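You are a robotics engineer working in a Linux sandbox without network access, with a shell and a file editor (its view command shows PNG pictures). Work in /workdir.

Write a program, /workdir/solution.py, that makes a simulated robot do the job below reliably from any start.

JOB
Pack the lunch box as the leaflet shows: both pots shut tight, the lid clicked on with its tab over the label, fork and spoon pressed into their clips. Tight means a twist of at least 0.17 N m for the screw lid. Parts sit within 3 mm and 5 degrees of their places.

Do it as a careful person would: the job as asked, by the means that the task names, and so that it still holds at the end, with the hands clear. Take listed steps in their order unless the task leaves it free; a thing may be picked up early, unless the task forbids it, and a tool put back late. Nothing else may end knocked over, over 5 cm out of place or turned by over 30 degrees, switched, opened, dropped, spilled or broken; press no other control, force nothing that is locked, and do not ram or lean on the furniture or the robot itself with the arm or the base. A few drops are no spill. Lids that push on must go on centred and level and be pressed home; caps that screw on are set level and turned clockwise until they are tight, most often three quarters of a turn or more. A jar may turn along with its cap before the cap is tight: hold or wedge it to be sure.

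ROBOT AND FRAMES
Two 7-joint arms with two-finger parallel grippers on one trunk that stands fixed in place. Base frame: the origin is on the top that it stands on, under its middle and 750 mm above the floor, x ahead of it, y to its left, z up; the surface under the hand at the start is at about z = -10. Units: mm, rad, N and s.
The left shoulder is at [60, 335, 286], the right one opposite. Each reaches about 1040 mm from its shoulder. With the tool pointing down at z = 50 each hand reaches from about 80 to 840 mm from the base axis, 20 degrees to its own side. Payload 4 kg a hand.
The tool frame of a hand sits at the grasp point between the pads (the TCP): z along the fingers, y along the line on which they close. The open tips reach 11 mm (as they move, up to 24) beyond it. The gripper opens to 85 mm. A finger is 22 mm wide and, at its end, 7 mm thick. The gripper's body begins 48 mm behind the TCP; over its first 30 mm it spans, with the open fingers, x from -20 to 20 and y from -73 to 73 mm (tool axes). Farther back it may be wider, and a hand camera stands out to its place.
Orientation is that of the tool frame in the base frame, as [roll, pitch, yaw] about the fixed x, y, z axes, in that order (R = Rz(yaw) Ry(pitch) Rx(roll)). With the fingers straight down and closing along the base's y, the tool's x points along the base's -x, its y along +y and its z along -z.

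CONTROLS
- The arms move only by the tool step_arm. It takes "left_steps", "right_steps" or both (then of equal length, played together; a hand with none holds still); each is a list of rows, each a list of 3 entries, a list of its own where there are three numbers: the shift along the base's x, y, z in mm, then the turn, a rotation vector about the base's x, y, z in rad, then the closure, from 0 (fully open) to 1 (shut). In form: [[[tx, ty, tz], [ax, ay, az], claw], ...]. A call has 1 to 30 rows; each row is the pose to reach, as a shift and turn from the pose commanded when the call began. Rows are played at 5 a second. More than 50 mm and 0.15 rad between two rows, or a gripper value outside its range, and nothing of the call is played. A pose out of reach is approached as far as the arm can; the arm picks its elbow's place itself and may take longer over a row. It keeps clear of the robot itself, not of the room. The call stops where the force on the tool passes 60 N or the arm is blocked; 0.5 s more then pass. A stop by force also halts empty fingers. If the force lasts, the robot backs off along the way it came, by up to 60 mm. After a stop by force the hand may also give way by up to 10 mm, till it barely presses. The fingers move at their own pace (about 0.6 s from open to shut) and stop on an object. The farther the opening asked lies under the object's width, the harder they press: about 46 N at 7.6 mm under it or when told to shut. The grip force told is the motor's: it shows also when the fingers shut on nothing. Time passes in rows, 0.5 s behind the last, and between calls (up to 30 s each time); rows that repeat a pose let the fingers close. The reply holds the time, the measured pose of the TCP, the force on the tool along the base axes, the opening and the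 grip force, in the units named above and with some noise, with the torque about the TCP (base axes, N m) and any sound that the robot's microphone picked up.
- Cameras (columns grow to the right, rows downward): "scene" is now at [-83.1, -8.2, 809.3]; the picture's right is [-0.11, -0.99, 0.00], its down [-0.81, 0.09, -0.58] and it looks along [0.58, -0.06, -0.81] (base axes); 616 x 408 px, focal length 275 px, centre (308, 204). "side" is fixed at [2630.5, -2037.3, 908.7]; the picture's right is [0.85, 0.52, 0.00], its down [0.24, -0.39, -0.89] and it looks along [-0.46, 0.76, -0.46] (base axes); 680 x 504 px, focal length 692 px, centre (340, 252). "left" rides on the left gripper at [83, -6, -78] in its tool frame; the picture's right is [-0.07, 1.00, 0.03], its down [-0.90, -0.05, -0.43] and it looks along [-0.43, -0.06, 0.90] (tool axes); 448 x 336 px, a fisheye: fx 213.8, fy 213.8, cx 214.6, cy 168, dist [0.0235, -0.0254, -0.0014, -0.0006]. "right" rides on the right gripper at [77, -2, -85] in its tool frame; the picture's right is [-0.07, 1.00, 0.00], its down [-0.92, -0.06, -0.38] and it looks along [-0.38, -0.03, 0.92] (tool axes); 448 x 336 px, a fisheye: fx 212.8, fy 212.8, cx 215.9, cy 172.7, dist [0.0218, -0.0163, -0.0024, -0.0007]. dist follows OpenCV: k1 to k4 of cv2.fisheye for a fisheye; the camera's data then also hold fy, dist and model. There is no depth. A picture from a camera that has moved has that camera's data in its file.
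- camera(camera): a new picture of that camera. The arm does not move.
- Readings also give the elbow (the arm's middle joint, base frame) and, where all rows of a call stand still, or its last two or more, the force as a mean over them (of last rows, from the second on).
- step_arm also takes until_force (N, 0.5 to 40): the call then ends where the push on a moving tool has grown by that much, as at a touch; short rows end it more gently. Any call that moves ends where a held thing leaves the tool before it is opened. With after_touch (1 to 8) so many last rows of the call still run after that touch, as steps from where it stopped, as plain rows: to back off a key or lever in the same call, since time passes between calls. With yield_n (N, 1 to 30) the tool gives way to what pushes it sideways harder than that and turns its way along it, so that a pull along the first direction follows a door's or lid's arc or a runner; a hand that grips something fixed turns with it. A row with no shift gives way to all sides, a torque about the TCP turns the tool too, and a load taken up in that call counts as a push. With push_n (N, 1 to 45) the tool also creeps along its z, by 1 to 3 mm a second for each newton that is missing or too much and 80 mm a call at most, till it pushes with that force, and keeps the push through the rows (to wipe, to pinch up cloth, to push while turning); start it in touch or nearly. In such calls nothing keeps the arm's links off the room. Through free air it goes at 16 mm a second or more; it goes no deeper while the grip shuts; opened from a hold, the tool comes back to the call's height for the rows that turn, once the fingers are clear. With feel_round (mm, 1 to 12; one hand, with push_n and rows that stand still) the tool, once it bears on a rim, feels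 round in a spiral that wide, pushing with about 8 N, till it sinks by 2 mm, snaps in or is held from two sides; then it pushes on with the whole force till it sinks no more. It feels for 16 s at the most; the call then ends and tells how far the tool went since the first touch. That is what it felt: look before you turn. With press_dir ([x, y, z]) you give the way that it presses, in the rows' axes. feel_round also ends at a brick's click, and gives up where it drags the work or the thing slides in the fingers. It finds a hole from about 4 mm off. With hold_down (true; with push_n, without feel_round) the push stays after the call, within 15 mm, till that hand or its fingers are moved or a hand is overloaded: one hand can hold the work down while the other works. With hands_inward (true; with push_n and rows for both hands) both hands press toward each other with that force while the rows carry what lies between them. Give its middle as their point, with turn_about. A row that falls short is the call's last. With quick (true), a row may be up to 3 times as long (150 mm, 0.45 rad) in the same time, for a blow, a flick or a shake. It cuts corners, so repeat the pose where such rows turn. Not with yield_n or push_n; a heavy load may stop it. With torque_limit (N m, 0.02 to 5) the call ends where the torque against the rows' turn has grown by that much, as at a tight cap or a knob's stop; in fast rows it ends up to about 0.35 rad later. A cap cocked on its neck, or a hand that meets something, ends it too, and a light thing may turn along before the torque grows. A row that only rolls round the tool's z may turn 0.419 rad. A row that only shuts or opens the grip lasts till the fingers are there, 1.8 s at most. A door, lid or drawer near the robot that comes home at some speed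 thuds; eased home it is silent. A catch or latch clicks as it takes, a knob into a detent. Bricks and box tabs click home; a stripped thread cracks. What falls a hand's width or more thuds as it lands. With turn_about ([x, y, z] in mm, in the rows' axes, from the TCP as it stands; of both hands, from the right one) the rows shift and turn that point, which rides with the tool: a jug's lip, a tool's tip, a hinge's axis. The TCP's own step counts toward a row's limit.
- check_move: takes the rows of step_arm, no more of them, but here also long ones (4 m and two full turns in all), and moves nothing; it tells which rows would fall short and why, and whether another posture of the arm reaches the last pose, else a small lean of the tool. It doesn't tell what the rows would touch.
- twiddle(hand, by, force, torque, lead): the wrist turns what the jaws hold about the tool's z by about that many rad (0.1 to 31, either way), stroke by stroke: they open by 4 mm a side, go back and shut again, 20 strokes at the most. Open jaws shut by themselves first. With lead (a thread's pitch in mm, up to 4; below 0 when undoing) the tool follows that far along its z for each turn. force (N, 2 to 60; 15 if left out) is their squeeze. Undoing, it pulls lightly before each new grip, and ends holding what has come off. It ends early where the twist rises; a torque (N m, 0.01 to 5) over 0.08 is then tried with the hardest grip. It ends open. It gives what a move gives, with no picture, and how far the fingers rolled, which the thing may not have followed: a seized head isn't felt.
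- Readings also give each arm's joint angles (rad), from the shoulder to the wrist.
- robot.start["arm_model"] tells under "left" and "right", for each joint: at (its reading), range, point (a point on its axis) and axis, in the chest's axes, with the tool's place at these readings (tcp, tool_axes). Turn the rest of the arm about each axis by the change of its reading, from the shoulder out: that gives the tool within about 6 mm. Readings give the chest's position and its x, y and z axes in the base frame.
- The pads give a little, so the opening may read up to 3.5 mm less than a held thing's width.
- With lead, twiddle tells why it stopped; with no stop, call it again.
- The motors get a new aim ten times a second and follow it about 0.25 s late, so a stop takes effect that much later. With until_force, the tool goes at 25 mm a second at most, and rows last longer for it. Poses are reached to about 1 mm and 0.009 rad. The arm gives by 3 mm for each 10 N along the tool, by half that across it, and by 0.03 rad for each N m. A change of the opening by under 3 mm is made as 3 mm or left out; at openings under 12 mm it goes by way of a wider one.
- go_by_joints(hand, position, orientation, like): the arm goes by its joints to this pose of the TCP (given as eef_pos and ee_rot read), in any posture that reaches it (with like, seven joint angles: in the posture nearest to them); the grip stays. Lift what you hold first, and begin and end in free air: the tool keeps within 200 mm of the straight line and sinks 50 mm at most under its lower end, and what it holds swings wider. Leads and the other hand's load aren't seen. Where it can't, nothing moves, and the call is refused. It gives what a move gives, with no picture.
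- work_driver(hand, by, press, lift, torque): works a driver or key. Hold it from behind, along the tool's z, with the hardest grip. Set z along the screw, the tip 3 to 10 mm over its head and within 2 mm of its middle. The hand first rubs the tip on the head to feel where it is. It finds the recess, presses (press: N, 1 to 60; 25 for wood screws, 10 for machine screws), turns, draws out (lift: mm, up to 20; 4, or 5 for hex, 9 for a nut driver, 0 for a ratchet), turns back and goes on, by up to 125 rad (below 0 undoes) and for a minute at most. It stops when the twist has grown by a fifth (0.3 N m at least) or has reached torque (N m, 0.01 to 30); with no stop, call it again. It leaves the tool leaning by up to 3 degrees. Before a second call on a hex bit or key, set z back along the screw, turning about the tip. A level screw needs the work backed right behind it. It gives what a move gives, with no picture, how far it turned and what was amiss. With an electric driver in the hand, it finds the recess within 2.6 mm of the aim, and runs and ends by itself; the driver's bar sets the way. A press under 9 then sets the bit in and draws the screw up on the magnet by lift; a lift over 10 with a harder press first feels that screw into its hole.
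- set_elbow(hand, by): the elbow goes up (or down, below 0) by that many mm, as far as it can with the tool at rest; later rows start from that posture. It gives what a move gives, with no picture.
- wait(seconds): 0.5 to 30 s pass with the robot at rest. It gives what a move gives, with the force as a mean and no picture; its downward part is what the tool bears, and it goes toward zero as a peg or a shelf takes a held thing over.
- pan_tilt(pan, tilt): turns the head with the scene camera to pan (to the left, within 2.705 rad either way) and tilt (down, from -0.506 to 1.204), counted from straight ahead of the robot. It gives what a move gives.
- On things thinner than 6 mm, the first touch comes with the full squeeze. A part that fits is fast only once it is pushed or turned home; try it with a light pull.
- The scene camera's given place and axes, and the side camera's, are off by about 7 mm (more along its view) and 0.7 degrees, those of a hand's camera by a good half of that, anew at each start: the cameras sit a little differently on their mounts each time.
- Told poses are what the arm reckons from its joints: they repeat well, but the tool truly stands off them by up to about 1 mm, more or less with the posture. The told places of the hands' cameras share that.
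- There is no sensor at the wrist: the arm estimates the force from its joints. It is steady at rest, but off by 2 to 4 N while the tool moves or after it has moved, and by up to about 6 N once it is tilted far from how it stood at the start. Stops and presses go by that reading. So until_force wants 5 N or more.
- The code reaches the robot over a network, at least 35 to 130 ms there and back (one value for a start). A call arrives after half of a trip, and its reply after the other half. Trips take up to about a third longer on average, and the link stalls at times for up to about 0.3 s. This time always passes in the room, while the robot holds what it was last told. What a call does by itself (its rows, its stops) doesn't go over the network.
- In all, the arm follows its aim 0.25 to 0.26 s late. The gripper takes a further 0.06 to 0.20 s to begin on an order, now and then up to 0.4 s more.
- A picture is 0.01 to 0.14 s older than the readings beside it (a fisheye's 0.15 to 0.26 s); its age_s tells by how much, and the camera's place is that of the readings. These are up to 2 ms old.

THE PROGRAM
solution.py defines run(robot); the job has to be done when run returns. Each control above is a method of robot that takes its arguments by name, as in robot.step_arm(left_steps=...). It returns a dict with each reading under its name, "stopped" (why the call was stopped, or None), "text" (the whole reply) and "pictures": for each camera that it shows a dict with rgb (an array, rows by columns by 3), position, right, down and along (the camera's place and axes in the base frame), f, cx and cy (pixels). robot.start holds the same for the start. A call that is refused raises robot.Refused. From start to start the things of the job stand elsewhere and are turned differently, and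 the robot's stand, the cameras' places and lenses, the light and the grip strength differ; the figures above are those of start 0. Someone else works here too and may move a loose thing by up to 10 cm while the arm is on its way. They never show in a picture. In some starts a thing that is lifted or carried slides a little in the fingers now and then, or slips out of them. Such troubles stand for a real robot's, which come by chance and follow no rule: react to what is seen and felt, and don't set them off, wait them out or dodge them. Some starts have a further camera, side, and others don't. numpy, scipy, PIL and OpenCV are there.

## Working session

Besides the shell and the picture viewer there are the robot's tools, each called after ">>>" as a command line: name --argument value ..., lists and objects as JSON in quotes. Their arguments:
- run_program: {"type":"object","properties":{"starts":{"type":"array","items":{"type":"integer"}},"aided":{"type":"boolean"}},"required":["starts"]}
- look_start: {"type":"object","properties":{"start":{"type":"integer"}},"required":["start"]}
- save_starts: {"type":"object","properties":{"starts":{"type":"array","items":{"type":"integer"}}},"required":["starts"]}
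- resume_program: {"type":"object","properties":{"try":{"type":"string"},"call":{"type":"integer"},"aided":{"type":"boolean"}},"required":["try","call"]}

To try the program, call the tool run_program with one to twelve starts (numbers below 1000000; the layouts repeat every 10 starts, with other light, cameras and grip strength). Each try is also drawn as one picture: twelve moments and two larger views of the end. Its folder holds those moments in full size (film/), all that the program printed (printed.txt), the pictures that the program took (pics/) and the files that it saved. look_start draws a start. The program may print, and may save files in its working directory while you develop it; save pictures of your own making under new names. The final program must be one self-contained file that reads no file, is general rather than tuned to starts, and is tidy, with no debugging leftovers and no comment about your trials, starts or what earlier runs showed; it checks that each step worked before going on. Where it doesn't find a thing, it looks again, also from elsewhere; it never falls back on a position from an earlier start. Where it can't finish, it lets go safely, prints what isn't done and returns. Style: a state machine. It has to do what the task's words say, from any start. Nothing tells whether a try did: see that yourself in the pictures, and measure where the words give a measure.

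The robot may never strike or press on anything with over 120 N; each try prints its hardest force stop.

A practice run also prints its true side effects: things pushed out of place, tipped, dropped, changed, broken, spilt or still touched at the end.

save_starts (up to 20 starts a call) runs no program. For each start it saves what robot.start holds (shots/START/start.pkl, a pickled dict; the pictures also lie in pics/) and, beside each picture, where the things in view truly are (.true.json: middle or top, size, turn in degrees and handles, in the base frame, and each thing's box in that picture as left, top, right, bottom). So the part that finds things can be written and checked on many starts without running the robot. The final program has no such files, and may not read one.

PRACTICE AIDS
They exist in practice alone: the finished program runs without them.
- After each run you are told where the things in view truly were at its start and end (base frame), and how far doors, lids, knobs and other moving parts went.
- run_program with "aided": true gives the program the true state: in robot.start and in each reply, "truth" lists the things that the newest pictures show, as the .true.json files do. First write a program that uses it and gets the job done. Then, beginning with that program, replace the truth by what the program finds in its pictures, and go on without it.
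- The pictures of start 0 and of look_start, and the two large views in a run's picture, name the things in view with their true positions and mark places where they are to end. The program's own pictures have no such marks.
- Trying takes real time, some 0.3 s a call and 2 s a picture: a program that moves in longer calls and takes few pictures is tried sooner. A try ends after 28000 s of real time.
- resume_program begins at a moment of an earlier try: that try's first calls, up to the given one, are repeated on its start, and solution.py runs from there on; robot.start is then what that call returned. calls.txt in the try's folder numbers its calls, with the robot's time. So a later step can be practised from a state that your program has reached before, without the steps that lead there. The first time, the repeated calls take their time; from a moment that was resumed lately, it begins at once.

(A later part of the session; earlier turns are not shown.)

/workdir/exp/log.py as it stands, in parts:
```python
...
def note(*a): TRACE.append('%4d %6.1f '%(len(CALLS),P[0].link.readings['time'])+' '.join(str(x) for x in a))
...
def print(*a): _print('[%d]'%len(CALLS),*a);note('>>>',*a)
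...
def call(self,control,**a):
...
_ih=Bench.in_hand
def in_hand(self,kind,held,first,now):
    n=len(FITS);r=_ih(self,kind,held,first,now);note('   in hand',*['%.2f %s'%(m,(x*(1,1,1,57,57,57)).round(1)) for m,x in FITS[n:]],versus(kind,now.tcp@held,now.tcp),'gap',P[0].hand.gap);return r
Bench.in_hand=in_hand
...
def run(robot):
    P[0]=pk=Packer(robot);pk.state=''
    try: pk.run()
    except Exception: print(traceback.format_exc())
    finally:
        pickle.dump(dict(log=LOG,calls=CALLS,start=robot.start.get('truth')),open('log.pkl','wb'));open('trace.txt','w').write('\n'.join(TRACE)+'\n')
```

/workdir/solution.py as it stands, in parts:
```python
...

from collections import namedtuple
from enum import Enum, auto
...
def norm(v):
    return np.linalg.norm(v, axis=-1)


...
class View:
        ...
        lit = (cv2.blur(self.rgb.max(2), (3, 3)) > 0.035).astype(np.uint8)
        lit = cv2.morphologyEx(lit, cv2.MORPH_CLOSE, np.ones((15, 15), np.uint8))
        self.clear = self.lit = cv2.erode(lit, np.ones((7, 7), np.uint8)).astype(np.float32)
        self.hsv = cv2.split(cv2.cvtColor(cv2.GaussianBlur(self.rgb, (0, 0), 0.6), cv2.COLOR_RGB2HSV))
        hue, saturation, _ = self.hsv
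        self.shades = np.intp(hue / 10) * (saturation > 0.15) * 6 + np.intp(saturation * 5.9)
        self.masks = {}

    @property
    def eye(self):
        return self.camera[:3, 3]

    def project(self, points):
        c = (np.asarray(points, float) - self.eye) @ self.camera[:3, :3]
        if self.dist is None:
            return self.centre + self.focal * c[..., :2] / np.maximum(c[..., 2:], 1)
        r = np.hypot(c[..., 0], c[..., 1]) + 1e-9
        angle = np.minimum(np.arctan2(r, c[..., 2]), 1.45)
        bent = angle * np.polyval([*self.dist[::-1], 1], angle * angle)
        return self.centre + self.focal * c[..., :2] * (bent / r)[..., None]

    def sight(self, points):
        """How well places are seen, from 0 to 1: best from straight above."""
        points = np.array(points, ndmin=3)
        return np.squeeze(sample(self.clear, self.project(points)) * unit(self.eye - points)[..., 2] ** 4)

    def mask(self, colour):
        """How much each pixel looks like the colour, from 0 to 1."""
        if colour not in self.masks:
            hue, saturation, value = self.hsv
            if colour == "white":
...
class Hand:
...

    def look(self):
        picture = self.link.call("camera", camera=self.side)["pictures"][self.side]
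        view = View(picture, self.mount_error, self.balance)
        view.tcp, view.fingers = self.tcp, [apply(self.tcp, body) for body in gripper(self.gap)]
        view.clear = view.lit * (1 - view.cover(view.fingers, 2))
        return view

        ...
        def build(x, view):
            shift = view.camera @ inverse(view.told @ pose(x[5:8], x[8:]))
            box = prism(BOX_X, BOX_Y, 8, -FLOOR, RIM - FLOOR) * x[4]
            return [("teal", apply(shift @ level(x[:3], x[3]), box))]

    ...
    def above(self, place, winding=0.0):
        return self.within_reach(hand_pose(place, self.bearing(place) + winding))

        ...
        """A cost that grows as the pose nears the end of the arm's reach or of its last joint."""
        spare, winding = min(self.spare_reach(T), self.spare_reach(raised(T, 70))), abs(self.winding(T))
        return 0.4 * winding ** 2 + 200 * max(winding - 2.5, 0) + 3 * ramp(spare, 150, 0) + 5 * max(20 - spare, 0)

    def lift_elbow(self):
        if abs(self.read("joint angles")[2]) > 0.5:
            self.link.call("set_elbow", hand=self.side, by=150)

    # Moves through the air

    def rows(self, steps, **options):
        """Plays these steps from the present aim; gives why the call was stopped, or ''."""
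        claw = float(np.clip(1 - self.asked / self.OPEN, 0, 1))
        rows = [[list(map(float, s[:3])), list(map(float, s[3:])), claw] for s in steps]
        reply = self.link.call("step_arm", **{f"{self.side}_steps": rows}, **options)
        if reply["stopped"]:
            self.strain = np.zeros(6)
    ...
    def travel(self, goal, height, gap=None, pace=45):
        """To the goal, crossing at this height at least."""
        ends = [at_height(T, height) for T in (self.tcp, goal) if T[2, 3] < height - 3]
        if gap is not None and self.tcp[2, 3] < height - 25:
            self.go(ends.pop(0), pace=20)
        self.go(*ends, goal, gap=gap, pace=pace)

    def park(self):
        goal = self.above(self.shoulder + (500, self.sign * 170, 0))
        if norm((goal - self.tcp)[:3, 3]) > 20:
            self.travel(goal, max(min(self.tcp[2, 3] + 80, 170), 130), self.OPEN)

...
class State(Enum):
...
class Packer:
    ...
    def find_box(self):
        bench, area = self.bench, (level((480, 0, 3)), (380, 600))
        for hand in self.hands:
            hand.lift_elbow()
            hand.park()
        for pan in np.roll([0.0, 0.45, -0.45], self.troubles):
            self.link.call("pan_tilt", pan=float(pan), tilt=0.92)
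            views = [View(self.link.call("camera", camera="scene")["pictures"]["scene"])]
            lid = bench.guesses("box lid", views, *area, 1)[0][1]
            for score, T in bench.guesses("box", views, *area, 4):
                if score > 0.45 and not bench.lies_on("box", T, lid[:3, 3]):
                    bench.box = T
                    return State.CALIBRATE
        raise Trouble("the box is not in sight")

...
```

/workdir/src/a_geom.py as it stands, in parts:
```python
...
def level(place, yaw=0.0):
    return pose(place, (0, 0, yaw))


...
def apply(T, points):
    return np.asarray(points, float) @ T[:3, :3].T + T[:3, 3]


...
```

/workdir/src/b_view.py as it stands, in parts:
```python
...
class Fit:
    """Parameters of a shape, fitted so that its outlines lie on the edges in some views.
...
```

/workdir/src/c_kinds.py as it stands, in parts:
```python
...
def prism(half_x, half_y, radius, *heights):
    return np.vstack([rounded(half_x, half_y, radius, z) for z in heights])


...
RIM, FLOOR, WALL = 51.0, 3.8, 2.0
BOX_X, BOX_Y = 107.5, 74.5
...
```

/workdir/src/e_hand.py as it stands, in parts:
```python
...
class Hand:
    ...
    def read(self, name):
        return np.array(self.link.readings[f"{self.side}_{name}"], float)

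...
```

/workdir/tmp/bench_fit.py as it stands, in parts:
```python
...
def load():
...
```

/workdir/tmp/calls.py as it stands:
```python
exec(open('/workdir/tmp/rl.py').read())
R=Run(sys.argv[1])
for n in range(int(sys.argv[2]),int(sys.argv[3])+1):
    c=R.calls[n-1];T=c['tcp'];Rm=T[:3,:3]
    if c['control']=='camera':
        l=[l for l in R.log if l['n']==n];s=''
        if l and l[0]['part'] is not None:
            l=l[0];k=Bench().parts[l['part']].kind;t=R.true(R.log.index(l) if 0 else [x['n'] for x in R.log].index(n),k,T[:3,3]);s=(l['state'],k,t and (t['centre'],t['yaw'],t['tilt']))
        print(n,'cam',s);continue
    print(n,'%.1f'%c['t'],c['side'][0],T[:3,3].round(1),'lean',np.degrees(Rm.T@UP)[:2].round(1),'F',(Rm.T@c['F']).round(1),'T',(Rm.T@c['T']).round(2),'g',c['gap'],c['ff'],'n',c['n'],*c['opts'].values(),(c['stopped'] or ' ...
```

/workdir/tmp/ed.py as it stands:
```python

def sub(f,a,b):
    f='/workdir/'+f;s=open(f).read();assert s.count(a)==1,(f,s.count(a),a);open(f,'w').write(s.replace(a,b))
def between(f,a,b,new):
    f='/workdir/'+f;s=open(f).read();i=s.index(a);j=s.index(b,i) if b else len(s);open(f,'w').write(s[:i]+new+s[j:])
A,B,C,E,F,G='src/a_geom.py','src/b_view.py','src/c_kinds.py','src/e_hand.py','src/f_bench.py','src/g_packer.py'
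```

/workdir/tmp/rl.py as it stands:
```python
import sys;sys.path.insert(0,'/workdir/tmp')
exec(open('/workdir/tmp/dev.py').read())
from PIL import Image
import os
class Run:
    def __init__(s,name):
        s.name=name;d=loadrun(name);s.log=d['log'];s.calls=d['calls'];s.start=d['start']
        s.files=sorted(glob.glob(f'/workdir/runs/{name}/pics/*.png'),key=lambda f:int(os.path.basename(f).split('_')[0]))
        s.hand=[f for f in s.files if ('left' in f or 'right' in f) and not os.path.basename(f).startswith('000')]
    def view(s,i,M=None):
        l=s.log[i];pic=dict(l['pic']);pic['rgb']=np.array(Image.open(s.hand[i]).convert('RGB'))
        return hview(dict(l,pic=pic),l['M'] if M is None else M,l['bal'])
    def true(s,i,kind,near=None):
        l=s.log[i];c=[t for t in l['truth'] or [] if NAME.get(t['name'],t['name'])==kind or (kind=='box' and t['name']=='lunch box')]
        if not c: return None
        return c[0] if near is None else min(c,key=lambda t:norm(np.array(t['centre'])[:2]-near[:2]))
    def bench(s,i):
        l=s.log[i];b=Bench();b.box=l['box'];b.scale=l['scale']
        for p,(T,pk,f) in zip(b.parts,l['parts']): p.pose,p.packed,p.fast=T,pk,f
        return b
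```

>>> run_program --starts '[0,1,2,4,5,7,8,11]' --aided true

```text
start 0: the program ran to its end; ended at 189 s after 99 calls; force stops 0; side effects: lb long is still touched; picture: runs/017_start0/film.png
truly, at the start (base frame, mm): long divider middle [362.0, -115.0, 21.0], turned -71.0 degrees; short divider middle [607.0, -220.0, 21.0], turned 76.0 degrees; short divider middle [596.0, -10.0, 21.0], turned -85.0 degrees; dip pot middle [364.0, 30.0, 19.0], turned 94.0 degrees; raisin pot middle [422.0, 194.0, 19.0], turned -100.0 degrees; baking cup middle [517.0, 42.0, 13.0], turned 94.0 degrees; mini quiche middle [580.0, 109.0, 15.0], turned -102.0 degrees; baking cup middle [511.0, 125.0, 13.0], turned 94.0 degrees; mini quiche middle [368.0, 102.0, 15.0], turned -149.0 degrees; clementine middle [483.0, 206.0, 21.0], turned 29.0 degrees; ice pack middle [349.0, 205.0, 14.0], turned -12.0 degrees; snap lid middle [422.0, 49.0, 7.0], turned -153.0 degrees; screw lid middle [438.0, 110.0, 7.0], turned 60.0 degrees; lunch box lid middle [460.0, -374.0, 16.0], turned -86.0 degrees; lunch fork middle [574.0, -384.0, 13.0], turned -76.0 degrees; lunch spoon middle [628.0, -373.0, 13.0], turned 94.0 degrees
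truly, at the end (base frame, mm): long divider middle [484.0, -131.0, 91.0], turned -86.0 degrees; short divider middle [607.0, -220.0, 21.0], turned 76.0 degrees; short divider middle [596.0, -10.0, 21.0], turned -85.0 degrees; dip pot middle [364.0, 30.0, 19.0], turned 94.0 degrees; raisin pot middle [422.0, 194.0, 19.0], turned -100.0 degrees; baking cup middle [517.0, 42.0, 13.0], turned 94.0 degrees; mini quiche middle [580.0, 109.0, 15.0], turned -102.0 degrees; baking cup middle [511.0, 125.0, 13.0], turned 94.0 degrees; mini quiche middle [368.0, 102.0, 15.0], turned -149.0 degrees; clementine middle [483.0, 206.0, 21.0], turned 29.0 degrees; ice pack middle [349.0, 205.0, 14.0], turned -12.0 degrees; snap lid middle [422.0, 49.0, 7.0], turned -153.0 degrees; screw lid middle [438.0, 110.0, 7.0], turned 60.0 degrees; lunch box lid middle [460.0, -374.0, 16.0], turned -86.0 degrees; lunch fork middle [574.0, -384.0, 13.0], turned -76.0 degrees; lunch spoon middle [628.0, -373.0, 13.0], turned 94.0 degrees
[99] Traceback (most recent call last):
  File "solution.py", line 1529, in run
    try: pk.run()
         ~~~~~~^^
  File "solution.py", line 1033, in run
    state = getattr(self, state.name.lower())()
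  File "solution.py", line 1501, in g
    self.state=name;n=len(FITS);r=f(self);b=self.bench;p=self.part;h=self.hand
                                  ~^^^^^^
  File "solution.py", line 1268, in carry
    self.held = bench.in_hand(part.kind, self.held, self.grip_view, view, felt)
                ~~~~~~~~~~~~~^^^^^^^^^^^^^^^^^^^^^^^^^^^^^^^^^^^^^^^^^^^^^^^^^^
TypeError: in_hand() takes 5 positional arguments but 6 were given

start 1: the program ran to its end; ended at 181 s after 96 calls; force stops 0; side effects: lb long is still touched; picture: runs/017_start1/film.png
truly, at the start (base frame, mm): long divider middle [314.0, -135.0, 26.0], turned -54.0 degrees; short divider middle [583.0, -63.0, 26.0], turned -68.0 degrees; short divider middle [479.0, 80.0, 26.0], turned -54.0 degrees; dip pot middle [161.0, 144.0, 25.0], turned 31.0 degrees; raisin pot middle [184.0, 85.0, 25.0], turned 28.0 degrees; baking cup middle [370.0, 102.0, 18.0], turned 126.0 degrees; mini quiche middle [227.0, 186.0, 20.0], turned 112.0 degrees; baking cup middle [320.0, 171.0, 18.0], turned 126.0 degrees; mini quiche middle [270.0, 228.0, 20.0], turned 17.0 degrees; clementine middle [245.0, -6.0, 26.0], turned 142.0 degrees; ice pack middle [393.0, 197.0, 19.0], turned 163.0 degrees; snap lid middle [246.0, 125.0, 13.0], turned -72.0 degrees; screw lid middle [292.0, 52.0, 13.0], turned 145.0 degrees; lunch box lid middle [546.0, -304.0, 21.0], turned -69.0 degrees; lunch fork middle [640.0, -204.0, 18.0], turned 122.0 degrees; lunch spoon middle [687.0, -196.0, 18.0], turned 126.0 degrees
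truly, at the end (base frame, mm): long divider middle [433.0, -62.0, 97.0], turned -54.0 degrees; short divider middle [583.0, -63.0, 26.0], turned -68.0 degrees; short divider middle [479.0, 80.0, 26.0], turned -54.0 degrees; dip pot middle [161.0, 144.0, 25.0], turned 31.0 degrees; raisin pot middle [184.0, 85.0, 25.0], turned 28.0 degrees; baking cup middle [370.0, 102.0, 18.0], turned 126.0 degrees; mini quiche middle [227.0, 186.0, 20.0], turned 112.0 degrees; baking cup middle [320.0, 171.0, 18.0], turned 126.0 degrees; mini quiche middle [270.0, 228.0, 20.0], turned 17.0 degrees; clementine middle [245.0, -6.0, 26.0], turned 142.0 degrees; ice pack middle [393.0, 197.0, 19.0], turned 163.0 degrees; snap lid middle [246.0, 125.0, 13.0], turned -72.0 degrees; screw lid middle [292.0, 52.0, 13.0], turned 145.0 degrees; lunch box lid middle [546.0, -304.0, 21.0], turned -69.0 degrees; lunch fork middle [640.0, -204.0, 18.0], turned 122.0 degrees; lunch spoon middle [687.0, -196.0, 18.0], turned 126.0 degrees
[96] Traceback (most recent call last):
  File "solution.py", line 1529, in run
    try: pk.run()
         ~~~~~~^^
  File "solution.py", line 1033, in run
    state = getattr(self, state.name.lower())()
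  File "solution.py", line 1501, in g
    self.state=name;n=len(FITS);r=f(self);b=self.bench;p=self.part;h=self.hand
                                  ~^^^^^^
  File "solution.py", line 1268, in carry
    self.held = bench.in_hand(part.kind, self.held, self.grip_view, view, felt)
                ~~~~~~~~~~~~~^^^^^^^^^^^^^^^^^^^^^^^^^^^^^^^^^^^^^^^^^^^^^^^^^^
TypeError: in_hand() takes 5 positional arguments but 6 were given

start 2: the program ran to its end; ended at 180 s after 100 calls; force stops 0; side effects: none; picture: runs/017_start2/film.png
truly, at the start (base frame, mm): long divider middle [341.0, -109.0, 22.0], turned -71.0 degrees; short divider middle [592.0, -179.0, 22.0], turned 114.0 degrees; short divider middle [578.0, -9.0, 22.0], turned 118.0 degrees; dip pot middle [311.0, 111.0, 21.0], turned -128.0 degrees; raisin pot middle [321.0, 51.0, 21.0], turned -65.0 degrees; baking cup middle [496.0, 61.0, 14.0], turned 95.0 degrees; mini quiche middle [566.0, 134.0, 16.0], turned 3.0 degrees; baking cup middle [488.0, 145.0, 14.0], turned 95.0 degrees; mini quiche middle [302.0, 204.0, 16.0], turned -97.0 degrees; clementine middle [458.0, 246.0, 23.0], turned -159.0 degrees; ice pack middle [392.0, 232.0, 16.0], turned -60.0 degrees; snap lid middle [401.0, 39.0, 9.0], turned 89.0 degrees; screw lid middle [399.0, 124.0, 9.0], turned 136.0 degrees; lunch box lid middle [450.0, -381.0, 18.0], turned -94.0 degrees; lunch fork middle [569.0, -360.0, 14.0], turned -85.0 degrees; lunch spoon middle [609.0, -347.0, 15.0], turned 84.0 degrees
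truly, at the end (base frame, mm): long divider middle [342.0, -108.0, 22.0], turned -71.0 degrees; short divider middle [592.0, -179.0, 22.0], turned 114.0 degrees; short divider middle [578.0, -9.0, 22.0], turned 118.0 degrees; dip pot middle [311.0, 111.0, 21.0], turned -128.0 degrees; raisin pot middle [321.0, 51.0, 21.0], turned -65.0 degrees; baking cup middle [496.0, 61.0, 14.0], turned 95.0 degrees; mini quiche middle [566.0, 134.0, 16.0], turned 3.0 degrees; baking cup middle [488.0, 145.0, 14.0], turned 95.0 degrees; mini quiche middle [302.0, 204.0, 16.0], turned -97.0 degrees; clementine middle [458.0, 246.0, 23.0], turned -159.0 degrees; ice pack middle [392.0, 232.0, 16.0], turned -60.0 degrees; snap lid middle [401.0, 39.0, 9.0], turned 89.0 degrees; screw lid middle [399.0, 124.0, 9.0], turned 136.0 degrees; lunch box lid middle [450.0, -381.0, 18.0], turned -94.0 degrees; lunch fork middle [569.0, -360.0, 14.0], turned -85.0 degrees; lunch spoon middle [609.0, -347.0, 15.0], turned 84.0 degrees
[100] Traceback (most recent call last):
  File "solution.py", line 1529, in run
    try: pk.run()
         ~~~~~~^^
  File "solution.py", line 1033, in run
    state = getattr(self, state.name.lower())()
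  File "solution.py", line 1501, in g
    self.state=name;n=len(FITS);r=f(self);b=self.bench;p=self.part;h=self.hand
                                  ~^^^^^^
  File "solution.py", line 1268, in carry
    self.held = bench.in_hand(part.kind, self.held, self.grip_view, view, felt)
                ~~~~~~~~~~~~~^^^^^^^^^^^^^^^^^^^^^^^^^^^^^^^^^^^^^^^^^^^^^^^^^^
TypeError: in_hand() takes 5 positional arguments but 6 were given

start 4: the program ran to its end; ended at 195 s after 101 calls; force stops 0; side effects: lb long is still touched; picture: runs/017_start4/film.png
truly, at the start (base frame, mm): long divider middle [338.0, -110.0, 23.0], turned -79.0 degrees; short divider middle [590.0, -157.0, 23.0], turned 66.0 degrees; short divider middle [577.0, 19.0, 23.0], turned 78.0 degrees; dip pot middle [302.0, 222.0, 21.0], turned -1.0 degrees; raisin pot middle [316.0, 160.0, 21.0], turned 21.0 degrees; baking cup middle [491.0, 91.0, 14.0], turned 98.0 degrees; mini quiche middle [409.0, 247.0, 16.0], turned 137.0 degrees; baking cup middle [480.0, 175.0, 14.0], turned 98.0 degrees; mini quiche middle [469.0, 259.0, 16.0], turned 179.0 degrees; clementine middle [327.0, 92.0, 23.0], turned -62.0 degrees; ice pack middle [553.0, 169.0, 16.0], turned -121.0 degrees; snap lid middle [407.0, 176.0, 9.0], turned -25.0 degrees; screw lid middle [425.0, 71.0, 9.0], turned 131.0 degrees; lunch box lid middle [453.0, -332.0, 18.0], turned -87.0 degrees; lunch fork middle [572.0, -330.0, 15.0], turned -89.0 degrees; lunch spoon middle [629.0, -323.0, 15.0], turned 98.0 degrees
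truly, at the end (base frame, mm): long divider middle [469.0, -85.0, 94.0], turned -81.0 degrees; short divider middle [590.0, -157.0, 23.0], turned 66.0 degrees; short divider middle [577.0, 19.0, 23.0], turned 78.0 degrees; dip pot middle [302.0, 222.0, 21.0], turned -1.0 degrees; raisin pot middle [316.0, 160.0, 21.0], turned 21.0 degrees; baking cup middle [491.0, 91.0, 14.0], turned 98.0 degrees; mini quiche middle [409.0, 247.0, 16.0], turned 137.0 degrees; baking cup middle [480.0, 175.0, 14.0], turned 98.0 degrees; mini quiche middle [469.0, 259.0, 16.0], turned 179.0 degrees; clementine middle [327.0, 92.0, 23.0], turned -62.0 degrees; ice pack middle [553.0, 169.0, 16.0], turned -121.0 degrees; snap lid middle [407.0, 176.0, 9.0], turned -25.0 degrees; screw lid middle [425.0, 71.0, 9.0], turned 131.0 degrees; lunch box lid middle [453.0, -332.0, 18.0], turned -87.0 degrees; lunch fork middle [572.0, -330.0, 15.0], turned -89.0 degrees; lunch spoon middle [629.0, -323.0, 15.0], turned 98.0 degrees
[101] Traceback (most recent call last):
  File "solution.py", line 1529, in run
    try: pk.run()
         ~~~~~~^^
  File "solution.py", line 1033, in run
    state = getattr(self, state.name.lower())()
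  File "solution.py", line 1501, in g
    self.state=name;n=len(FITS);r=f(self);b=self.bench;p=self.part;h=self.hand
                                  ~^^^^^^
  File "solution.py", line 1268, in carry
    self.held = bench.in_hand(part.kind, self.held, self.grip_view, view, felt)
                ~~~~~~~~~~~~~^^^^^^^^^^^^^^^^^^^^^^^^^^^^^^^^^^^^^^^^^^^^^^^^^^
TypeError: in_hand() takes 5 positional arguments but 6 were given

start 5: the program ran to its end; ended at 136 s after 65 calls; force stops 0; side effects: none; picture: runs/017_start5/film.png
truly, at the start (base frame, mm): long divider middle [327.0, -14.0, 25.0], turned -82.0 degrees; short divider middle [582.0, -90.0, 25.0], turned -59.0 degrees; short divider middle [570.0, 102.0, 25.0], turned -78.0 degrees; dip pot middle [424.0, 354.0, 23.0], turned 171.0 degrees; raisin pot middle [363.0, 317.0, 23.0], turned 3.0 degrees; baking cup middle [468.0, 180.0, 16.0], turned 98.0 degrees; mini quiche middle [300.0, 311.0, 18.0], turned 127.0 degrees; baking cup middle [456.0, 264.0, 16.0], turned 98.0 degrees; mini quiche middle [312.0, 137.0, 18.0], turned -159.0 degrees; clementine middle [308.0, 227.0, 25.0], turned -172.0 degrees; ice pack middle [529.0, 264.0, 18.0], turned 5.0 degrees; snap lid middle [382.0, 243.0, 11.0], turned 167.0 degrees; screw lid middle [403.0, 163.0, 11.0], turned -8.0 degrees; lunch box lid middle [439.0, -279.0, 20.0], turned -80.0 degrees; lunch fork middle [568.0, -249.0, 16.0], turned -70.0 degrees; lunch spoon middle [605.0, -246.0, 17.0], turned 102.0 degrees
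truly, at the end (base frame, mm): long divider middle [327.0, -14.0, 25.0], turned -82.0 degrees; short divider middle [582.0, -90.0, 25.0], turned -59.0 degrees; short divider middle [570.0, 102.0, 25.0], turned -78.0 degrees; dip pot middle [424.0, 354.0, 23.0], turned 171.0 degrees; raisin pot middle [363.0, 317.0, 23.0], turned 3.0 degrees; baking cup middle [468.0, 180.0, 16.0], turned 98.0 degrees; mini quiche middle [300.0, 311.0, 18.0], turned 127.0 degrees; baking cup middle [456.0, 264.0, 16.0], turned 98.0 degrees; mini quiche middle [312.0, 137.0, 18.0], turned -159.0 degrees; clementine middle [308.0, 227.0, 25.0], turned -172.0 degrees; ice pack middle [529.0, 264.0, 18.0], turned 5.0 degrees; snap lid middle [382.0, 243.0, 11.0], turned 167.0 degrees; screw lid middle [403.0, 163.0, 11.0], turned -8.0 degrees; lunch box lid middle [439.0, -279.0, 20.0], turned -80.0 degrees; lunch fork middle [568.0, -249.0, 16.0], turned -70.0 degrees; lunch spoon middle [605.0, -246.0, 17.0], turned 102.0 degrees
[12] CALIBRATE: the left arm fell short by 51 mm
[23] CALIBRATE: the left arm fell short by 50 mm
[33] CALIBRATE: the left arm fell short by 54 mm
[43] CALIBRATE: the left arm fell short by 50 mm
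[53] CALIBRATE: the left arm fell short by 49 mm
[63] CALIBRATE: the left arm fell short by 55 mm
[65] Not done: long divider, short divider, short divider, raisin pot, dip pot, screw lid, snap lid, baking cup, baking cup, quiche, quiche, ice pack, clementine, box lid, fork, spoon

start 7: the program ran to its end; ended at 182 s after 101 calls; force stops 0; side effects: lb long is still touched; picture: runs/017_start7/film.png
truly, at the start (base frame, mm): long divider middle [332.0, -60.0, 25.0], turned -86.0 degrees; short divider middle [600.0, -119.0, 25.0], turned -73.0 degrees; short divider middle [584.0, 47.0, 25.0], turned -58.0 degrees; dip pot middle [354.0, 110.0, 24.0], turned 37.0 degrees; raisin pot middle [459.0, 330.0, 24.0], turned 132.0 degrees; baking cup middle [493.0, 146.0, 17.0], turned 96.0 degrees; mini quiche middle [571.0, 245.0, 19.0], turned -143.0 degrees; baking cup middle [484.0, 232.0, 17.0], turned 96.0 degrees; mini quiche middle [319.0, 308.0, 19.0], turned 173.0 degrees; clementine middle [319.0, 234.0, 26.0], turned -167.0 degrees; ice pack middle [397.0, 321.0, 18.0], turned 103.0 degrees; snap lid middle [428.0, 133.0, 11.0], turned 33.0 degrees; screw lid middle [417.0, 201.0, 11.0], turned 175.0 degrees; lunch box lid middle [446.0, -287.0, 20.0], turned 86.0 degrees; lunch fork middle [582.0, -279.0, 17.0], turned -83.0 degrees; lunch spoon middle [620.0, -280.0, 17.0], turned 96.0 degrees
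truly, at the end (base frame, mm): long divider middle [463.0, -32.0, 98.0], turned -84.0 degrees; short divider middle [600.0, -119.0, 25.0], turned -73.0 degrees; short divider middle [584.0, 47.0, 25.0], turned -58.0 degrees; dip pot middle [354.0, 110.0, 24.0], turned 37.0 degrees; raisin pot middle [459.0, 330.0, 24.0], turned 132.0 degrees; baking cup middle [493.0, 146.0, 17.0], turned 96.0 degrees; mini quiche middle [571.0, 245.0, 19.0], turned -143.0 degrees; baking cup middle [484.0, 232.0, 17.0], turned 96.0 degrees; mini quiche middle [319.0, 308.0, 19.0], turned 173.0 degrees; clementine middle [319.0, 234.0, 26.0], turned -167.0 degrees; ice pack middle [397.0, 321.0, 18.0], turned 103.0 degrees; snap lid middle [428.0, 133.0, 11.0], turned 33.0 degrees; screw lid middle [417.0, 201.0, 11.0], turned 175.0 degrees; lunch box lid middle [446.0, -287.0, 20.0], turned 86.0 degrees; lunch fork middle [582.0, -279.0, 17.0], turned -83.0 degrees; lunch spoon middle [620.0, -280.0, 17.0], turned 96.0 degrees
[101] Traceback (most recent call last):
  File "solution.py", line 1529, in run
    try: pk.run()
         ~~~~~~^^
  File "solution.py", line 1033, in run
    state = getattr(self, state.name.lower())()
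  File "solution.py", line 1501, in g
    self.state=name;n=len(FITS);r=f(self);b=self.bench;p=self.part;h=self.hand
                                  ~^^^^^^
  File "solution.py", line 1268, in carry
    self.held = bench.in_hand(part.kind, self.held, self.grip_view, view, felt)
                ~~~~~~~~~~~~~^^^^^^^^^^^^^^^^^^^^^^^^^^^^^^^^^^^^^^^^^^^^^^^^^^
TypeError: in_hand() takes 5 positional arguments but 6 were given

start 8: the program ran to its end; ended at 184 s after 100 calls; force stops 0; side effects: lb long is still touched; picture: runs/017_start8/film.png
truly, at the start (base frame, mm): long divider middle [322.0, -49.0, 26.0], turned 96.0 degrees; short divider middle [571.0, -62.0, 26.0], turned 111.0 degrees; short divider middle [560.0, 112.0, 26.0], turned -58.0 degrees; dip pot middle [309.0, 207.0, 24.0], turned -26.0 degrees; raisin pot middle [367.0, 339.0, 24.0], turned 178.0 degrees; baking cup middle [473.0, 166.0, 17.0], turned 98.0 degrees; mini quiche middle [306.0, 142.0, 19.0], turned 104.0 degrees; baking cup middle [461.0, 251.0, 17.0], turned 98.0 degrees; mini quiche middle [547.0, 263.0, 19.0], turned 153.0 degrees; clementine middle [315.0, 297.0, 26.0], turned 167.0 degrees; ice pack middle [445.0, 342.0, 19.0], turned -15.0 degrees; snap lid middle [409.0, 150.0, 12.0], turned -44.0 degrees; screw lid middle [372.0, 240.0, 12.0], turned -3.0 degrees; lunch box lid middle [437.0, -263.0, 21.0], turned -86.0 degrees; lunch fork middle [567.0, -257.0, 18.0], turned 98.0 degrees; lunch spoon middle [618.0, -266.0, 18.0], turned 112.0 degrees
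truly, at the end (base frame, mm): long divider middle [450.0, -11.0, 97.0], turned 98.0 degrees; short divider middle [571.0, -62.0, 26.0], turned 111.0 degrees; short divider middle [560.0, 112.0, 26.0], turned -58.0 degrees; dip pot middle [309.0, 207.0, 24.0], turned -26.0 degrees; raisin pot middle [367.0, 339.0, 24.0], turned 178.0 degrees; baking cup middle [473.0, 166.0, 17.0], turned 98.0 degrees; mini quiche middle [306.0, 142.0, 19.0], turned 104.0 degrees; baking cup middle [461.0, 251.0, 17.0], turned 98.0 degrees; mini quiche middle [547.0, 263.0, 19.0], turned 153.0 degrees; clementine middle [316.0, 297.0, 26.0], turned 167.0 degrees; ice pack middle [445.0, 342.0, 19.0], turned -15.0 degrees; snap lid middle [409.0, 150.0, 12.0], turned -44.0 degrees; screw lid middle [372.0, 240.0, 12.0], turned -3.0 degrees; lunch box lid middle [437.0, -263.0, 21.0], turned -86.0 degrees; lunch fork middle [567.0, -257.0, 18.0], turned 98.0 degrees; lunch spoon middle [618.0, -266.0, 18.0], turned 112.0 degrees
[100] Traceback (most recent call last):
  File "solution.py", line 1529, in run
    try: pk.run()
         ~~~~~~^^
  File "solution.py", line 1033, in run
    state = getattr(self, state.name.lower())()
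  File "solution.py", line 1501, in g
    self.state=name;n=len(FITS);r=f(self);b=self.bench;p=self.part;h=self.hand
                                  ~^^^^^^
  File "solution.py", line 1268, in carry
    self.held = bench.in_hand(part.kind, self.held, self.grip_view, view, felt)
                ~~~~~~~~~~~~~^^^^^^^^^^^^^^^^^^^^^^^^^^^^^^^^^^^^^^^^^^^^^^^^^^
TypeError: in_hand() takes 5 positional arguments but 6 were given

start 11: the program ran to its end; ended at 182 s after 99 calls; force stops 0; side effects: lb long is still touched; picture: runs/017_start11/film.png
truly, at the start (base frame, mm): long divider middle [314.0, -135.0, 26.0], turned -54.0 degrees; short divider middle [583.0, -63.0, 26.0], turned -68.0 degrees; short divider middle [479.0, 80.0, 26.0], turned -54.0 degrees; dip pot middle [161.0, 144.0, 25.0], turned 31.0 degrees; raisin pot middle [184.0, 85.0, 25.0], turned 28.0 degrees; baking cup middle [370.0, 102.0, 18.0], turned 126.0 degrees; mini quiche middle [227.0, 186.0, 20.0], turned 112.0 degrees; baking cup middle [320.0, 171.0, 18.0], turned 126.0 degrees; mini quiche middle [270.0, 228.0, 20.0], turned 17.0 degrees; clementine middle [245.0, -6.0, 26.0], turned 142.0 degrees; ice pack middle [393.0, 197.0, 19.0], turned 163.0 degrees; snap lid middle [246.0, 125.0, 13.0], turned -72.0 degrees; screw lid middle [292.0, 52.0, 13.0], turned 145.0 degrees; lunch box lid middle [546.0, -304.0, 21.0], turned -69.0 degrees; lunch fork middle [640.0, -204.0, 18.0], turned 122.0 degrees; lunch spoon middle [687.0, -196.0, 18.0], turned 126.0 degrees
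truly, at the end (base frame, mm): long divider middle [433.0, -64.0, 97.0], turned -54.0 degrees; short divider middle [583.0, -63.0, 26.0], turned -68.0 degrees; short divider middle [479.0, 80.0, 26.0], turned -54.0 degrees; dip pot middle [161.0, 144.0, 25.0], turned 31.0 degrees; raisin pot middle [184.0, 85.0, 25.0], turned 28.0 degrees; baking cup middle [370.0, 102.0, 18.0], turned 126.0 degrees; mini quiche middle [227.0, 186.0, 20.0], turned 112.0 degrees; baking cup middle [320.0, 171.0, 18.0], turned 126.0 degrees; mini quiche middle [270.0, 228.0, 20.0], turned 17.0 degrees; clementine middle [245.0, -6.0, 26.0], turned 142.0 degrees; ice pack middle [393.0, 197.0, 19.0], turned 163.0 degrees; snap lid middle [246.0, 125.0, 13.0], turned -72.0 degrees; screw lid middle [292.0, 52.0, 13.0], turned 145.0 degrees; lunch box lid middle [546.0, -304.0, 21.0], turned -69.0 degrees; lunch fork middle [640.0, -204.0, 18.0], turned 122.0 degrees; lunch spoon middle [687.0, -196.0, 18.0], turned 126.0 degrees
[99] Traceback (most recent call last):
  File "solution.py", line 1529, in run
    try: pk.run()
         ~~~~~~^^
  File "solution.py", line 1033, in run
    state = getattr(self, state.name.lower())()
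  File "solution.py", line 1501, in g
    self.state=name;n=len(FITS);r=f(self);b=self.bench;p=self.part;h=self.hand
                                  ~^^^^^^
  File "solution.py", line 1268, in carry
    self.held = bench.in_hand(part.kind, self.held, self.grip_view, view, felt)
                ~~~~~~~~~~~~~^^^^^^^^^^^^^^^^^^^^^^^^^^^^^^^^^^^^^^^^^^^^^^^^^^
TypeError: in_hand() takes 5 positional arguments but 6 were given
```

```bash
cd /workdir && python - <<'EOF'
exec(open('tmp/ed.py').read())
sub('exp/log.py','def in_hand(self,kind,held,first,now):','def in_hand(self,kind,held,first,now,*a):')
sub('exp/log.py',"_ih(self,kind,held,first,now);note('   in hand',","_ih(self,kind,held,first,now,*a);note('   in hand'+' SLID'*(r is not held),")
sub('exp/log.py',"except Exception: print(traceback.format_exc())","except Exception: note(traceback.format_exc());print(traceback.format_exc().splitlines()[-1])")
EOF
for s in 0 1 2 4 7 8 11; do grep -h "touch" runs/017_start$s/trace.txt | awk '{printf "%s %s  ",$4,$5}'; grep -h "calibrate\|locate\|grasp\|!" runs/017_start$s/trace.txt | sed 's/\[(array.*//' | cut -c12-130; done; python tmp/calls.py 017_start5 1 14 | sed 's/  */ /g;s/\[ /[/g' | cut -c1-190; python - <<'EOF'
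exec(open('/workdir/tmp/rl.py').read())
R=Run('017_start5')
for c in R.calls[:13]: print(c['control'],c['side'],c['q'],c['last'],c['extra'])
EOF
```

```text
left 5.36  right 5.96  right 5.96  right 53.26  right 53.16   calibrate m 86 95 86 95 [ 485.41 -130.9     1.84] 1.0051164129480896 
 locate left m 97 5 true-est [ 0.3 -0.1 -0.1] yaw 0.7 tilt 0 gap 84.7 0.0 w -0.3
 grasp left m 100 true-est [ 0.9  1.1 -0.1] yaw -0.3 tilt 0 gap 2.9 40.2 w -0.3
left 10.26  right 10.06  right 10.06  right 58.16  right 58.06   calibrate m 91 87 91 88 [432.59 -63.46   6.31] 1.0139740730522708 
 locate left m 98 0 true-est [-0.5 -0.3 -0.4] yaw -0.1 tilt 0 gap 84.7 0.1 w 0.1
 grasp left m 96 true-est [-0.5 -0.3 -0.4] yaw -0.1 tilt 0 gap 3.0 41.0 w 0.1
left 5.76  right 6.26  right 6.46  right 54.26  right 54.26   calibrate m 90 95 90 95 [ 466.64 -113.71    2.15] 1.0172036099999546 
 locate left m 91 3 true-est [ 1.  -0.1 -0.5] yaw 0.5 tilt 0 gap 85.2 0.0 w -0.3
 grasp left m 99 true-est [ 0.4 -1.4 -0.5] yaw 0.5 tilt 0 gap 2.8 45.7 w -0.3
    ! stopped in row 6 (left hand): the held thing left the tool; the commanded pose is now the measured one 
left 6.56  right 7.06  right 6.96  right 55.06  right 54.96   calibrate m 87 90 86 90 [467.5  -85.18   2.93] 1.0207425783373685 
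 locate left m 97 5 true-est [ 1.4 -0.7 -0.7] yaw -0.6 tilt 0 gap 85.3 0.2 w -0.4
 grasp left m 96 true-est [ 1.4 -0.7 -0.7] yaw 0.4 tilt 0 gap 2.7 42.7 w -0.4
left 8.86  right 8.76  right 9.16  right 58.16  right 58.06   calibrate m 83 92 83 91 [463.17 -32.14   4.85] 1.0431683283770743 
 locate left m 88 9 true-est [ 0.6 -1.  -0.3] yaw 0.1 tilt 0 gap 85.1 0.1 w -0.5
 grasp left m 96 true-est [-0.5 -0.1 -0.3] yaw 0.1 tilt 0 gap 2.9 43.0 w -0.5
left 9.76  right 9.86  right 9.86  right 58.16  right 58.36   calibrate m 82 86 82 86 [449.78 -12.19   5.9 ] 1.0303681063362944 
 locate left m 82 0 true-est [-0.1  0.2 -0.5] yaw -0.6 tilt 0 gap 85.1 0.0 w -0.5
 grasp left m 94 true-est [-0.  -0.8 -0.5] yaw 0.4 tilt 0 gap 2.7 35.3 w -0.5
left 10.26  right 9.86  right 10.16  right 58.06  right 58.26   calibrate m 94 99 94 99 [432.26 -64.28   6.21] 1.014921949661956 
 locate left m 92 6 true-est [ 1.6 -0.2 -0.5] yaw 0.3 tilt 0 gap 84.8 0.0 w 0.1
 grasp left m 95 true-est [ 0.7 -0.8 -0.5] yaw 0.3 tilt 1 gap 2.9 35.7 w 0.1
1 1.8 l [372.9 269.9 330.6] lean [-0.1 -0.1] F [-0.6 1.3 -0.1] T [0.2 0.08 -0. ] g 85.1 0.0 n 0 left 150 
2 6.5 l [526.7 458.1 293. ] lean [-0.2 0.2] F [1.7 0.1 -0.7] T [0.12 -0.33 -0.04] g 85.1 0.0 n 21 
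3 8.1 l [560. 500. 285.1] lean [-0.3 0.1] F [-1.7 0.5 -0.9] T [0.06 0.21 -0.04] g 85.1 0.0 n 5 
4 12.9 r [527.4 -416.3 288.1] lean [0.1 -0.3] F [-0.1 0.4 -0.3] T [0.26 -0.1 -0.03] g 85.1 0.1 n 21 
5 14.4 r [560.4 -500.2 285.7] lean [0.2 0. ] F [0.4 -0.1 1.1] T [0.08 -0.15 -0.04] g 85.1 0.1 n 5 
6 15.7 l [559.7 499.7 285.1] lean [-0.2 0.1] F [-0.3 0.4 -1.7] T [0.1 -0.03 -0.09] g 85.1 0.1 n 0 0.0 0.92 
7 cam 
8 22.2 l [406.5 113.7 233.2] lean [0.2 -0.3] F [-0.7 -1.5 -1.1] T [-0.25 -0.05 -0.02] g 85.1 0.0 n 13 
9 cam 
10 25.4 l [406.4 114.1 233.1] lean [-0. 0.2] F [-0.6 1. -1.3] T [0.06 0.1 0.03] g 85.1 0.1 n 12 
11 cam 
12 27.4 l [435.6 34.2 157.1] lean [0.1 -0.1] F [-0.1 0.7 -1.6] T [-0.04 0.14 -0.05] g 85.1 0.1 n 5 
13 28.2 l [435.6 34.3 157.4] lean [0.1 -0.1] F [-0.3 0.6 -1.7] T [-0.03 0.15 -0.05] g 85.1 0.2 n 0 left 150 
14 33.0 l [535.8 410.5 263.1] lean [-0.2 0.2] F [0.4 0.4 -1.3] T [0.21 -0.01 -0.05] g 85.1 0.0 n 21 
set_elbow left [ 1.84 -0.18  1.49  1.79  0.18  1.37  2.75] None []
step_arm left [ 2.47 -0.48  2.57  1.36  0.26  1.38  0.38] [[153.98709677419356, 189.11129032258066, -37.01612903225805], [-0.0020779362947596306, 0.0022067528199823643, 2.8524944387515605], 0.0] []
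step_arm left [ 2.47 -0.59  2.58  1.2   0.3   1.44 -0.18] [[33.212903225806485, 40.78870967741938, -7.98387096774195], [-0.0002797642421176822, -0.00036619912421601946, 0.6152442005058849], 0.0] []
step_arm right [ 0.22  0.46  0.65  1.41 -0.28  1.37  0.72] [[152.17741935483866, -386.6951612903226, -11.35161290322577], [0.00010053618962545506, -0.0006955634218879327, -2.8533170808759714], 0.0] []
step_arm right [ 0.07  0.61  0.76  1.21 -0.41  1.47  0.3 ] [[32.82258064516134, -83.40483870967739, -2.4483870967741836], [-0.00010680465010511277, 2.1393517227239627e-06, -0.6154213474029223], 0.0] []
pan_tilt left [ 2.47 -0.59  2.58  1.2   0.3   1.43 -0.18] None []
camera left [ 2.47 -0.59  2.58  1.2   0.3   1.43 -0.18] None []
step_arm left [ 2.92 -0.47  2.09  1.77  0.44  1.16  0.4 ] [[-153.18364655130267, -385.5295311190817, -52.10000000000005], [-0.00010096517014557736, -0.0038328639475327685, -1.6847696635946563], 0.0] []
camera left [ 2.92 -0.47  2.09  1.77  0.44  1.16  0.4 ] None []
step_arm left [ 2.8  -0.72  1.69  1.76  0.73  1.35  1.58] [[0.016353448697373096, 0.47046888091827554, -0.20000000000001705], [0.005984791030534219, 0.0035903341486135357, -1.4957720264391554], 0.0] []
camera left [ 2.8  -0.72  1.69  1.76  0.73  1.35  1.58] None []
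step_arm left [ 3.06 -1.05  1.67  1.65  1.05  1.44  1.45] [[39.63725625032714, -115.96012295478742, -110.10000000000001], [-0.0035168985842642217, -0.0007519550448534631, -0.15790443367838908], 0.0] []
set_elbow left [ 3.06 -1.05  1.67  1.65  1.05  1.44  1.45] None []
```

```bash
cd /workdir && cat > tmp/u8.py <<'EOF'
exec(open('/workdir/tmp/rl.py').read())
for s in (0,1,2,4,7,8,11):
    R=Run('017_start%d'%s);L=R.log;b=R.bench(len(L)-1);M={l['side']:l['M'] for l in L}
    sz={t['name']:t['size'][0] for t in R.start}
    print(s,'%.4f'%b.scale,'true %.4f'%((sz['long divider']+sz['short divider']+sz['lunch box lid'])/(209+143+223)))
    for side,I in (('left',range(2,6)),('right',range(8,12))):
        o=''
        for j in I:
            V=[R.view(j,M[side])];T=b.box
            fit=Fit(lambda x,view:[('teal',apply(T@level((x[0],x[1],0),x[2]/57.3),prism(BOX_X*b.scale+x[3],BOX_Y*b.scale+x[4],8,0,RIM*b.scale)))],np.zeros(5),(5,5,5,3,3),V,(8,4,3,3))
            o+=' |%d %s'%(100*fit.merit,' '.join('%4.1f'%a for a in fit.x))
        print('  ',side[0],o)
EOF
python tmp/u8.py; python - <<'EOF'
import pickle,glob,numpy as np
np.set_printoptions(precision=2,suppress=True)
for f in sorted(glob.glob('/workdir/shots/*/start.pkl')):
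    d=pickle.load(open(f,'rb'))
    for s in('left','right'):
        q=np.array(d[s+'_joint angles'])
        if q[1]<0.1 or abs(q[2])>1.6 or q[5]<0.3: print(f.split('/')[3],s[0],q,end='; ')
EOF
```

```text
0 1.0051 true 1.0000
   l  |79  0.5 -0.7  0.1  0.3 -0.4 |100  0.3  0.8 -0.4 -0.0  0.1 |84  0.5  0.5 -0.3  0.0 -0.2 |89  0.4  0.9 -0.4  0.0 -0.2
   r  |90 -0.7 -0.9 -0.1  0.0  0.2 |91  0.8 -0.8  0.0 -1.1 -0.2 |92 -0.8 -0.9  0.0  0.0 -0.3 |99 -0.5 -0.6  0.1  0.1  0.1
1 1.0140 true 1.0139
   l  |90  0.1  1.5  0.2  0.1  0.1 |99 -0.2  2.2  0.2 -0.5 -0.1 |100  0.7  1.4  0.1 -0.1 -0.4 |92  0.4  2.2  0.2  0.5  0.4
   r  |92  2.8  1.1 -0.0 -0.2  0.2 |90  1.0  1.6 -0.6 -0.4 -0.1 |99  1.3  1.3 -0.4 -0.2 -0.3 |100 -0.0  1.7 -0.2 -0.1  0.2
2 1.0172 true 1.0139
   l  |95 -0.1 -0.4 -0.8  0.2 -0.3 |100 -0.4  1.0 -1.1  0.2 -0.1 |97 -0.5  1.2 -1.0 -0.2 -0.6 |86 -0.4  0.9 -0.8  0.0 -0.0
   r  |93 -1.6 -0.6 -0.7 -0.0  0.1 |93 -0.3 -0.8 -0.6 -1.1  0.0 |100 -2.1 -0.6 -0.6 -0.1 -0.3 |100 -1.8 -0.8 -0.5 -0.2 -0.0
4 1.0207 true 1.0157
   l  |83 -1.7  1.5 -0.2 -0.1 -0.1 |100 -0.7  1.2 -0.3 -0.0  0.1 |82 -0.6  1.7 -0.2 -0.0  0.4 |82 -0.4  1.2 -0.2 -0.3 -0.0
   r  |85 -0.5 -0.1 -0.1 -0.8  0.0 |81 -1.3 -0.3  0.1  0.2  0.2 |83 -1.2  0.2  0.2 -0.0 -0.1 |99 -1.7 -0.2  0.1 -0.6  0.1
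7 1.0432 true 1.0365
   l  |91  0.1 -0.2  0.1  0.3  0.1 |95 -0.4  0.2 -0.2  0.1  0.1 |82  1.5 -0.0  0.4  0.7 -0.3 |80  0.1  0.7 -0.3 -0.6 -0.3
   r  |83 -1.7 -0.8 -0.2  2.8  0.4 |84  1.2  0.3 -0.3 -0.6 -0.3 |93  0.1 -0.2 -0.4 -0.3 -0.4 |100  0.2 -0.1 -0.3  0.1 -0.2
8 1.0304 true 1.0278
   l  |81 -1.2 -0.5  0.3  0.7  0.4 |99 -1.5  0.4  0.3 -0.7 -0.1 |73 -0.4  1.0  0.1 -0.5 -1.3 |82 -0.4  0.4  0.2 -0.3  0.0
   r  |84  2.2  0.2  0.1 -1.9  0.0 |79 -0.5  0.1  0.3  0.1  0.0 |77 -0.2  0.7 -0.4  0.0 -0.6 |99 -1.0  0.1  0.3 -0.5 -0.3
11 1.0149 true 1.0139
   l  |96 -0.5  0.2  0.4  0.2  0.2 |100 -0.5  0.7  0.3 -0.3  0.0 |100 -0.6  0.3  0.3 -0.1  0.3 |94  0.2  0.5  0.2 -0.5 -0.2
   r  |98 -0.7  0.5 -0.1  0.1 -0.1 |100 -1.0  0.7  0.0  0.2  0.1 |100 -0.4  0.6  0.0 -0.0  0.0 |100 -1.0  0.7 -0.0 -0.1 -0.1
105 l [ 1.99 -0.64  1.33  1.66  0.62  1.64  2.48]; 118 l [-2.22 -0.82 -1.35  1.71 -0.8   1.63 -2.24]; 127 l [-0.66  0.95 -1.62  1.46  0.96  1.68  2.29]; 128 l [-0.92  0.63 -1.63  1.56  0.63  1.61  2.44]; 135 l [ 2.08 -0.62  1.41  1.62  0.61  1.62  2.47]; 145 l [ 2.12 -0.55  1.31  1.76  0.52  1.54  2.27]; 5 l [ 2.06 -0.52  1.3   1.78  0.5   1.51  2.32]; 7 l [-0.86  0.6  -1.79  1.65  0.58  1.63  2.2 ]; 
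```

```bash
cd /workdir && python - <<'EOF'
exec(open('tmp/ed.py').read())
sub(A,"from collections import namedtuple","import time\nfrom collections import namedtuple")
sub(E,'''    def look(self):
''','''    def look(self):
        time.sleep(0.35)  # a picture is older than its readings
''')
between(E,'    def lift_elbow','    # Moves through the air','''    @property
    def home(self):
        return self.above(self.shoulder + (500, self.sign * 170, 0))

    def straighten(self):
        """Goes home by the joints, into the posture with the elbow up and the last joint at its middle."""
        orientation = Rotation.from_matrix(self.home[:3, :3]).as_euler("xyz")
        try:
            self.link.call("go_by_joints", hand=self.side, position=self.home[:3, 3].tolist(),
                           orientation=orientation.tolist(), like=[0.0, 0.55, 0.0, 1.2, 0.0, 1.4, 0.0])
        except Trouble as trouble:
            print(trouble)
            self.park()

''')
sub(E,'''        goal = self.above(self.shoulder + (500, self.sign * 170, 0))
        if norm((goal - self.tcp)[:3, 3]) > 20:
            self.travel(goal, max''','''        if norm((self.home - self.tcp)[:3, 3]) > 20:
            self.travel(self.home, max''')
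sub(G,'''            hand.lift_elbow()
            hand.park()
''','''            hand.straighten()
''')
open('exp/stop.py','w').write('''
_ch=Packer.choose
def choose(self):
    if self.bench.parts[0].packed: return State.FINISH
    return _ch(self)
Packer.choose=choose
''')
EOF
cat > build.sh <<'EOF'
#!/bin/bash
# build.sh [experiment files]
cd /workdir; cat src/[a-z]_*.py "$@" > solution.py && python3 -m py_compile solution.py; python3 -m pyflakes solution.py 2>/dev/null | grep -v "redefinition\|imported but" | head; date
EOF
./build.sh exp/log.py exp/stop.py
```

```text
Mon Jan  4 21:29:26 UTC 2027
```

>>> run_program --starts '[5]' --aided true

```text
start 5: the program ran to its end; ended at 203 s after 103 calls; force stops 0; side effects: none; picture: runs/018_start5/film.png
truly, at the start (base frame, mm): long divider middle [327.0, -14.0, 25.0], turned -82.0 degrees; short divider middle [582.0, -90.0, 25.0], turned -59.0 degrees; short divider middle [570.0, 102.0, 25.0], turned -78.0 degrees; dip pot middle [424.0, 354.0, 23.0], turned 171.0 degrees; raisin pot middle [363.0, 317.0, 23.0], turned 3.0 degrees; baking cup middle [468.0, 180.0, 16.0], turned 98.0 degrees; mini quiche middle [300.0, 311.0, 18.0], turned 127.0 degrees; baking cup middle [456.0, 264.0, 16.0], turned 98.0 degrees; mini quiche middle [312.0, 137.0, 18.0], turned -159.0 degrees; clementine middle [308.0, 227.0, 25.0], turned -172.0 degrees; ice pack middle [529.0, 264.0, 18.0], turned 5.0 degrees; snap lid middle [382.0, 243.0, 11.0], turned 167.0 degrees; screw lid middle [403.0, 163.0, 11.0], turned -8.0 degrees; lunch box lid middle [439.0, -279.0, 20.0], turned -80.0 degrees; lunch fork middle [568.0, -249.0, 16.0], turned -70.0 degrees; lunch spoon middle [605.0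, -246.0, 17.0], turned 102.0 degrees
truly, at the end (base frame, mm): long divider middle [445.0, 2.0, 29.0], turned -83.0 degrees; short divider middle [582.0, -90.0, 25.0], turned -59.0 degrees; short divider middle [570.0, 102.0, 25.0], turned -78.0 degrees; dip pot middle [424.0, 354.0, 23.0], turned 171.0 degrees; raisin pot middle [363.0, 317.0, 23.0], turned 3.0 degrees; baking cup middle [468.0, 180.0, 16.0], turned 98.0 degrees; mini quiche middle [300.0, 311.0, 18.0], turned 127.0 degrees; baking cup middle [456.0, 264.0, 16.0], turned 98.0 degrees; mini quiche middle [312.0, 137.0, 18.0], turned -159.0 degrees; clementine middle [308.0, 227.0, 25.0], turned -172.0 degrees; ice pack middle [529.0, 264.0, 18.0], turned 5.0 degrees; snap lid middle [382.0, 243.0, 11.0], turned 167.0 degrees; screw lid middle [403.0, 163.0, 11.0], turned -8.0 degrees; lunch box lid middle [439.0, -279.0, 20.0], turned -80.0 degrees; lunch fork middle [568.0, -249.0, 16.0], turned -70.0 degrees; lunch spoon middle [605.0, -246.0, 17.0], turned 102.0 degrees
[103] Not done: short divider, short divider, raisin pot, dip pot, screw lid, snap lid, baking cup, baking cup, quiche, quiche, ice pack, clementine, box lid, fork, spoon
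```

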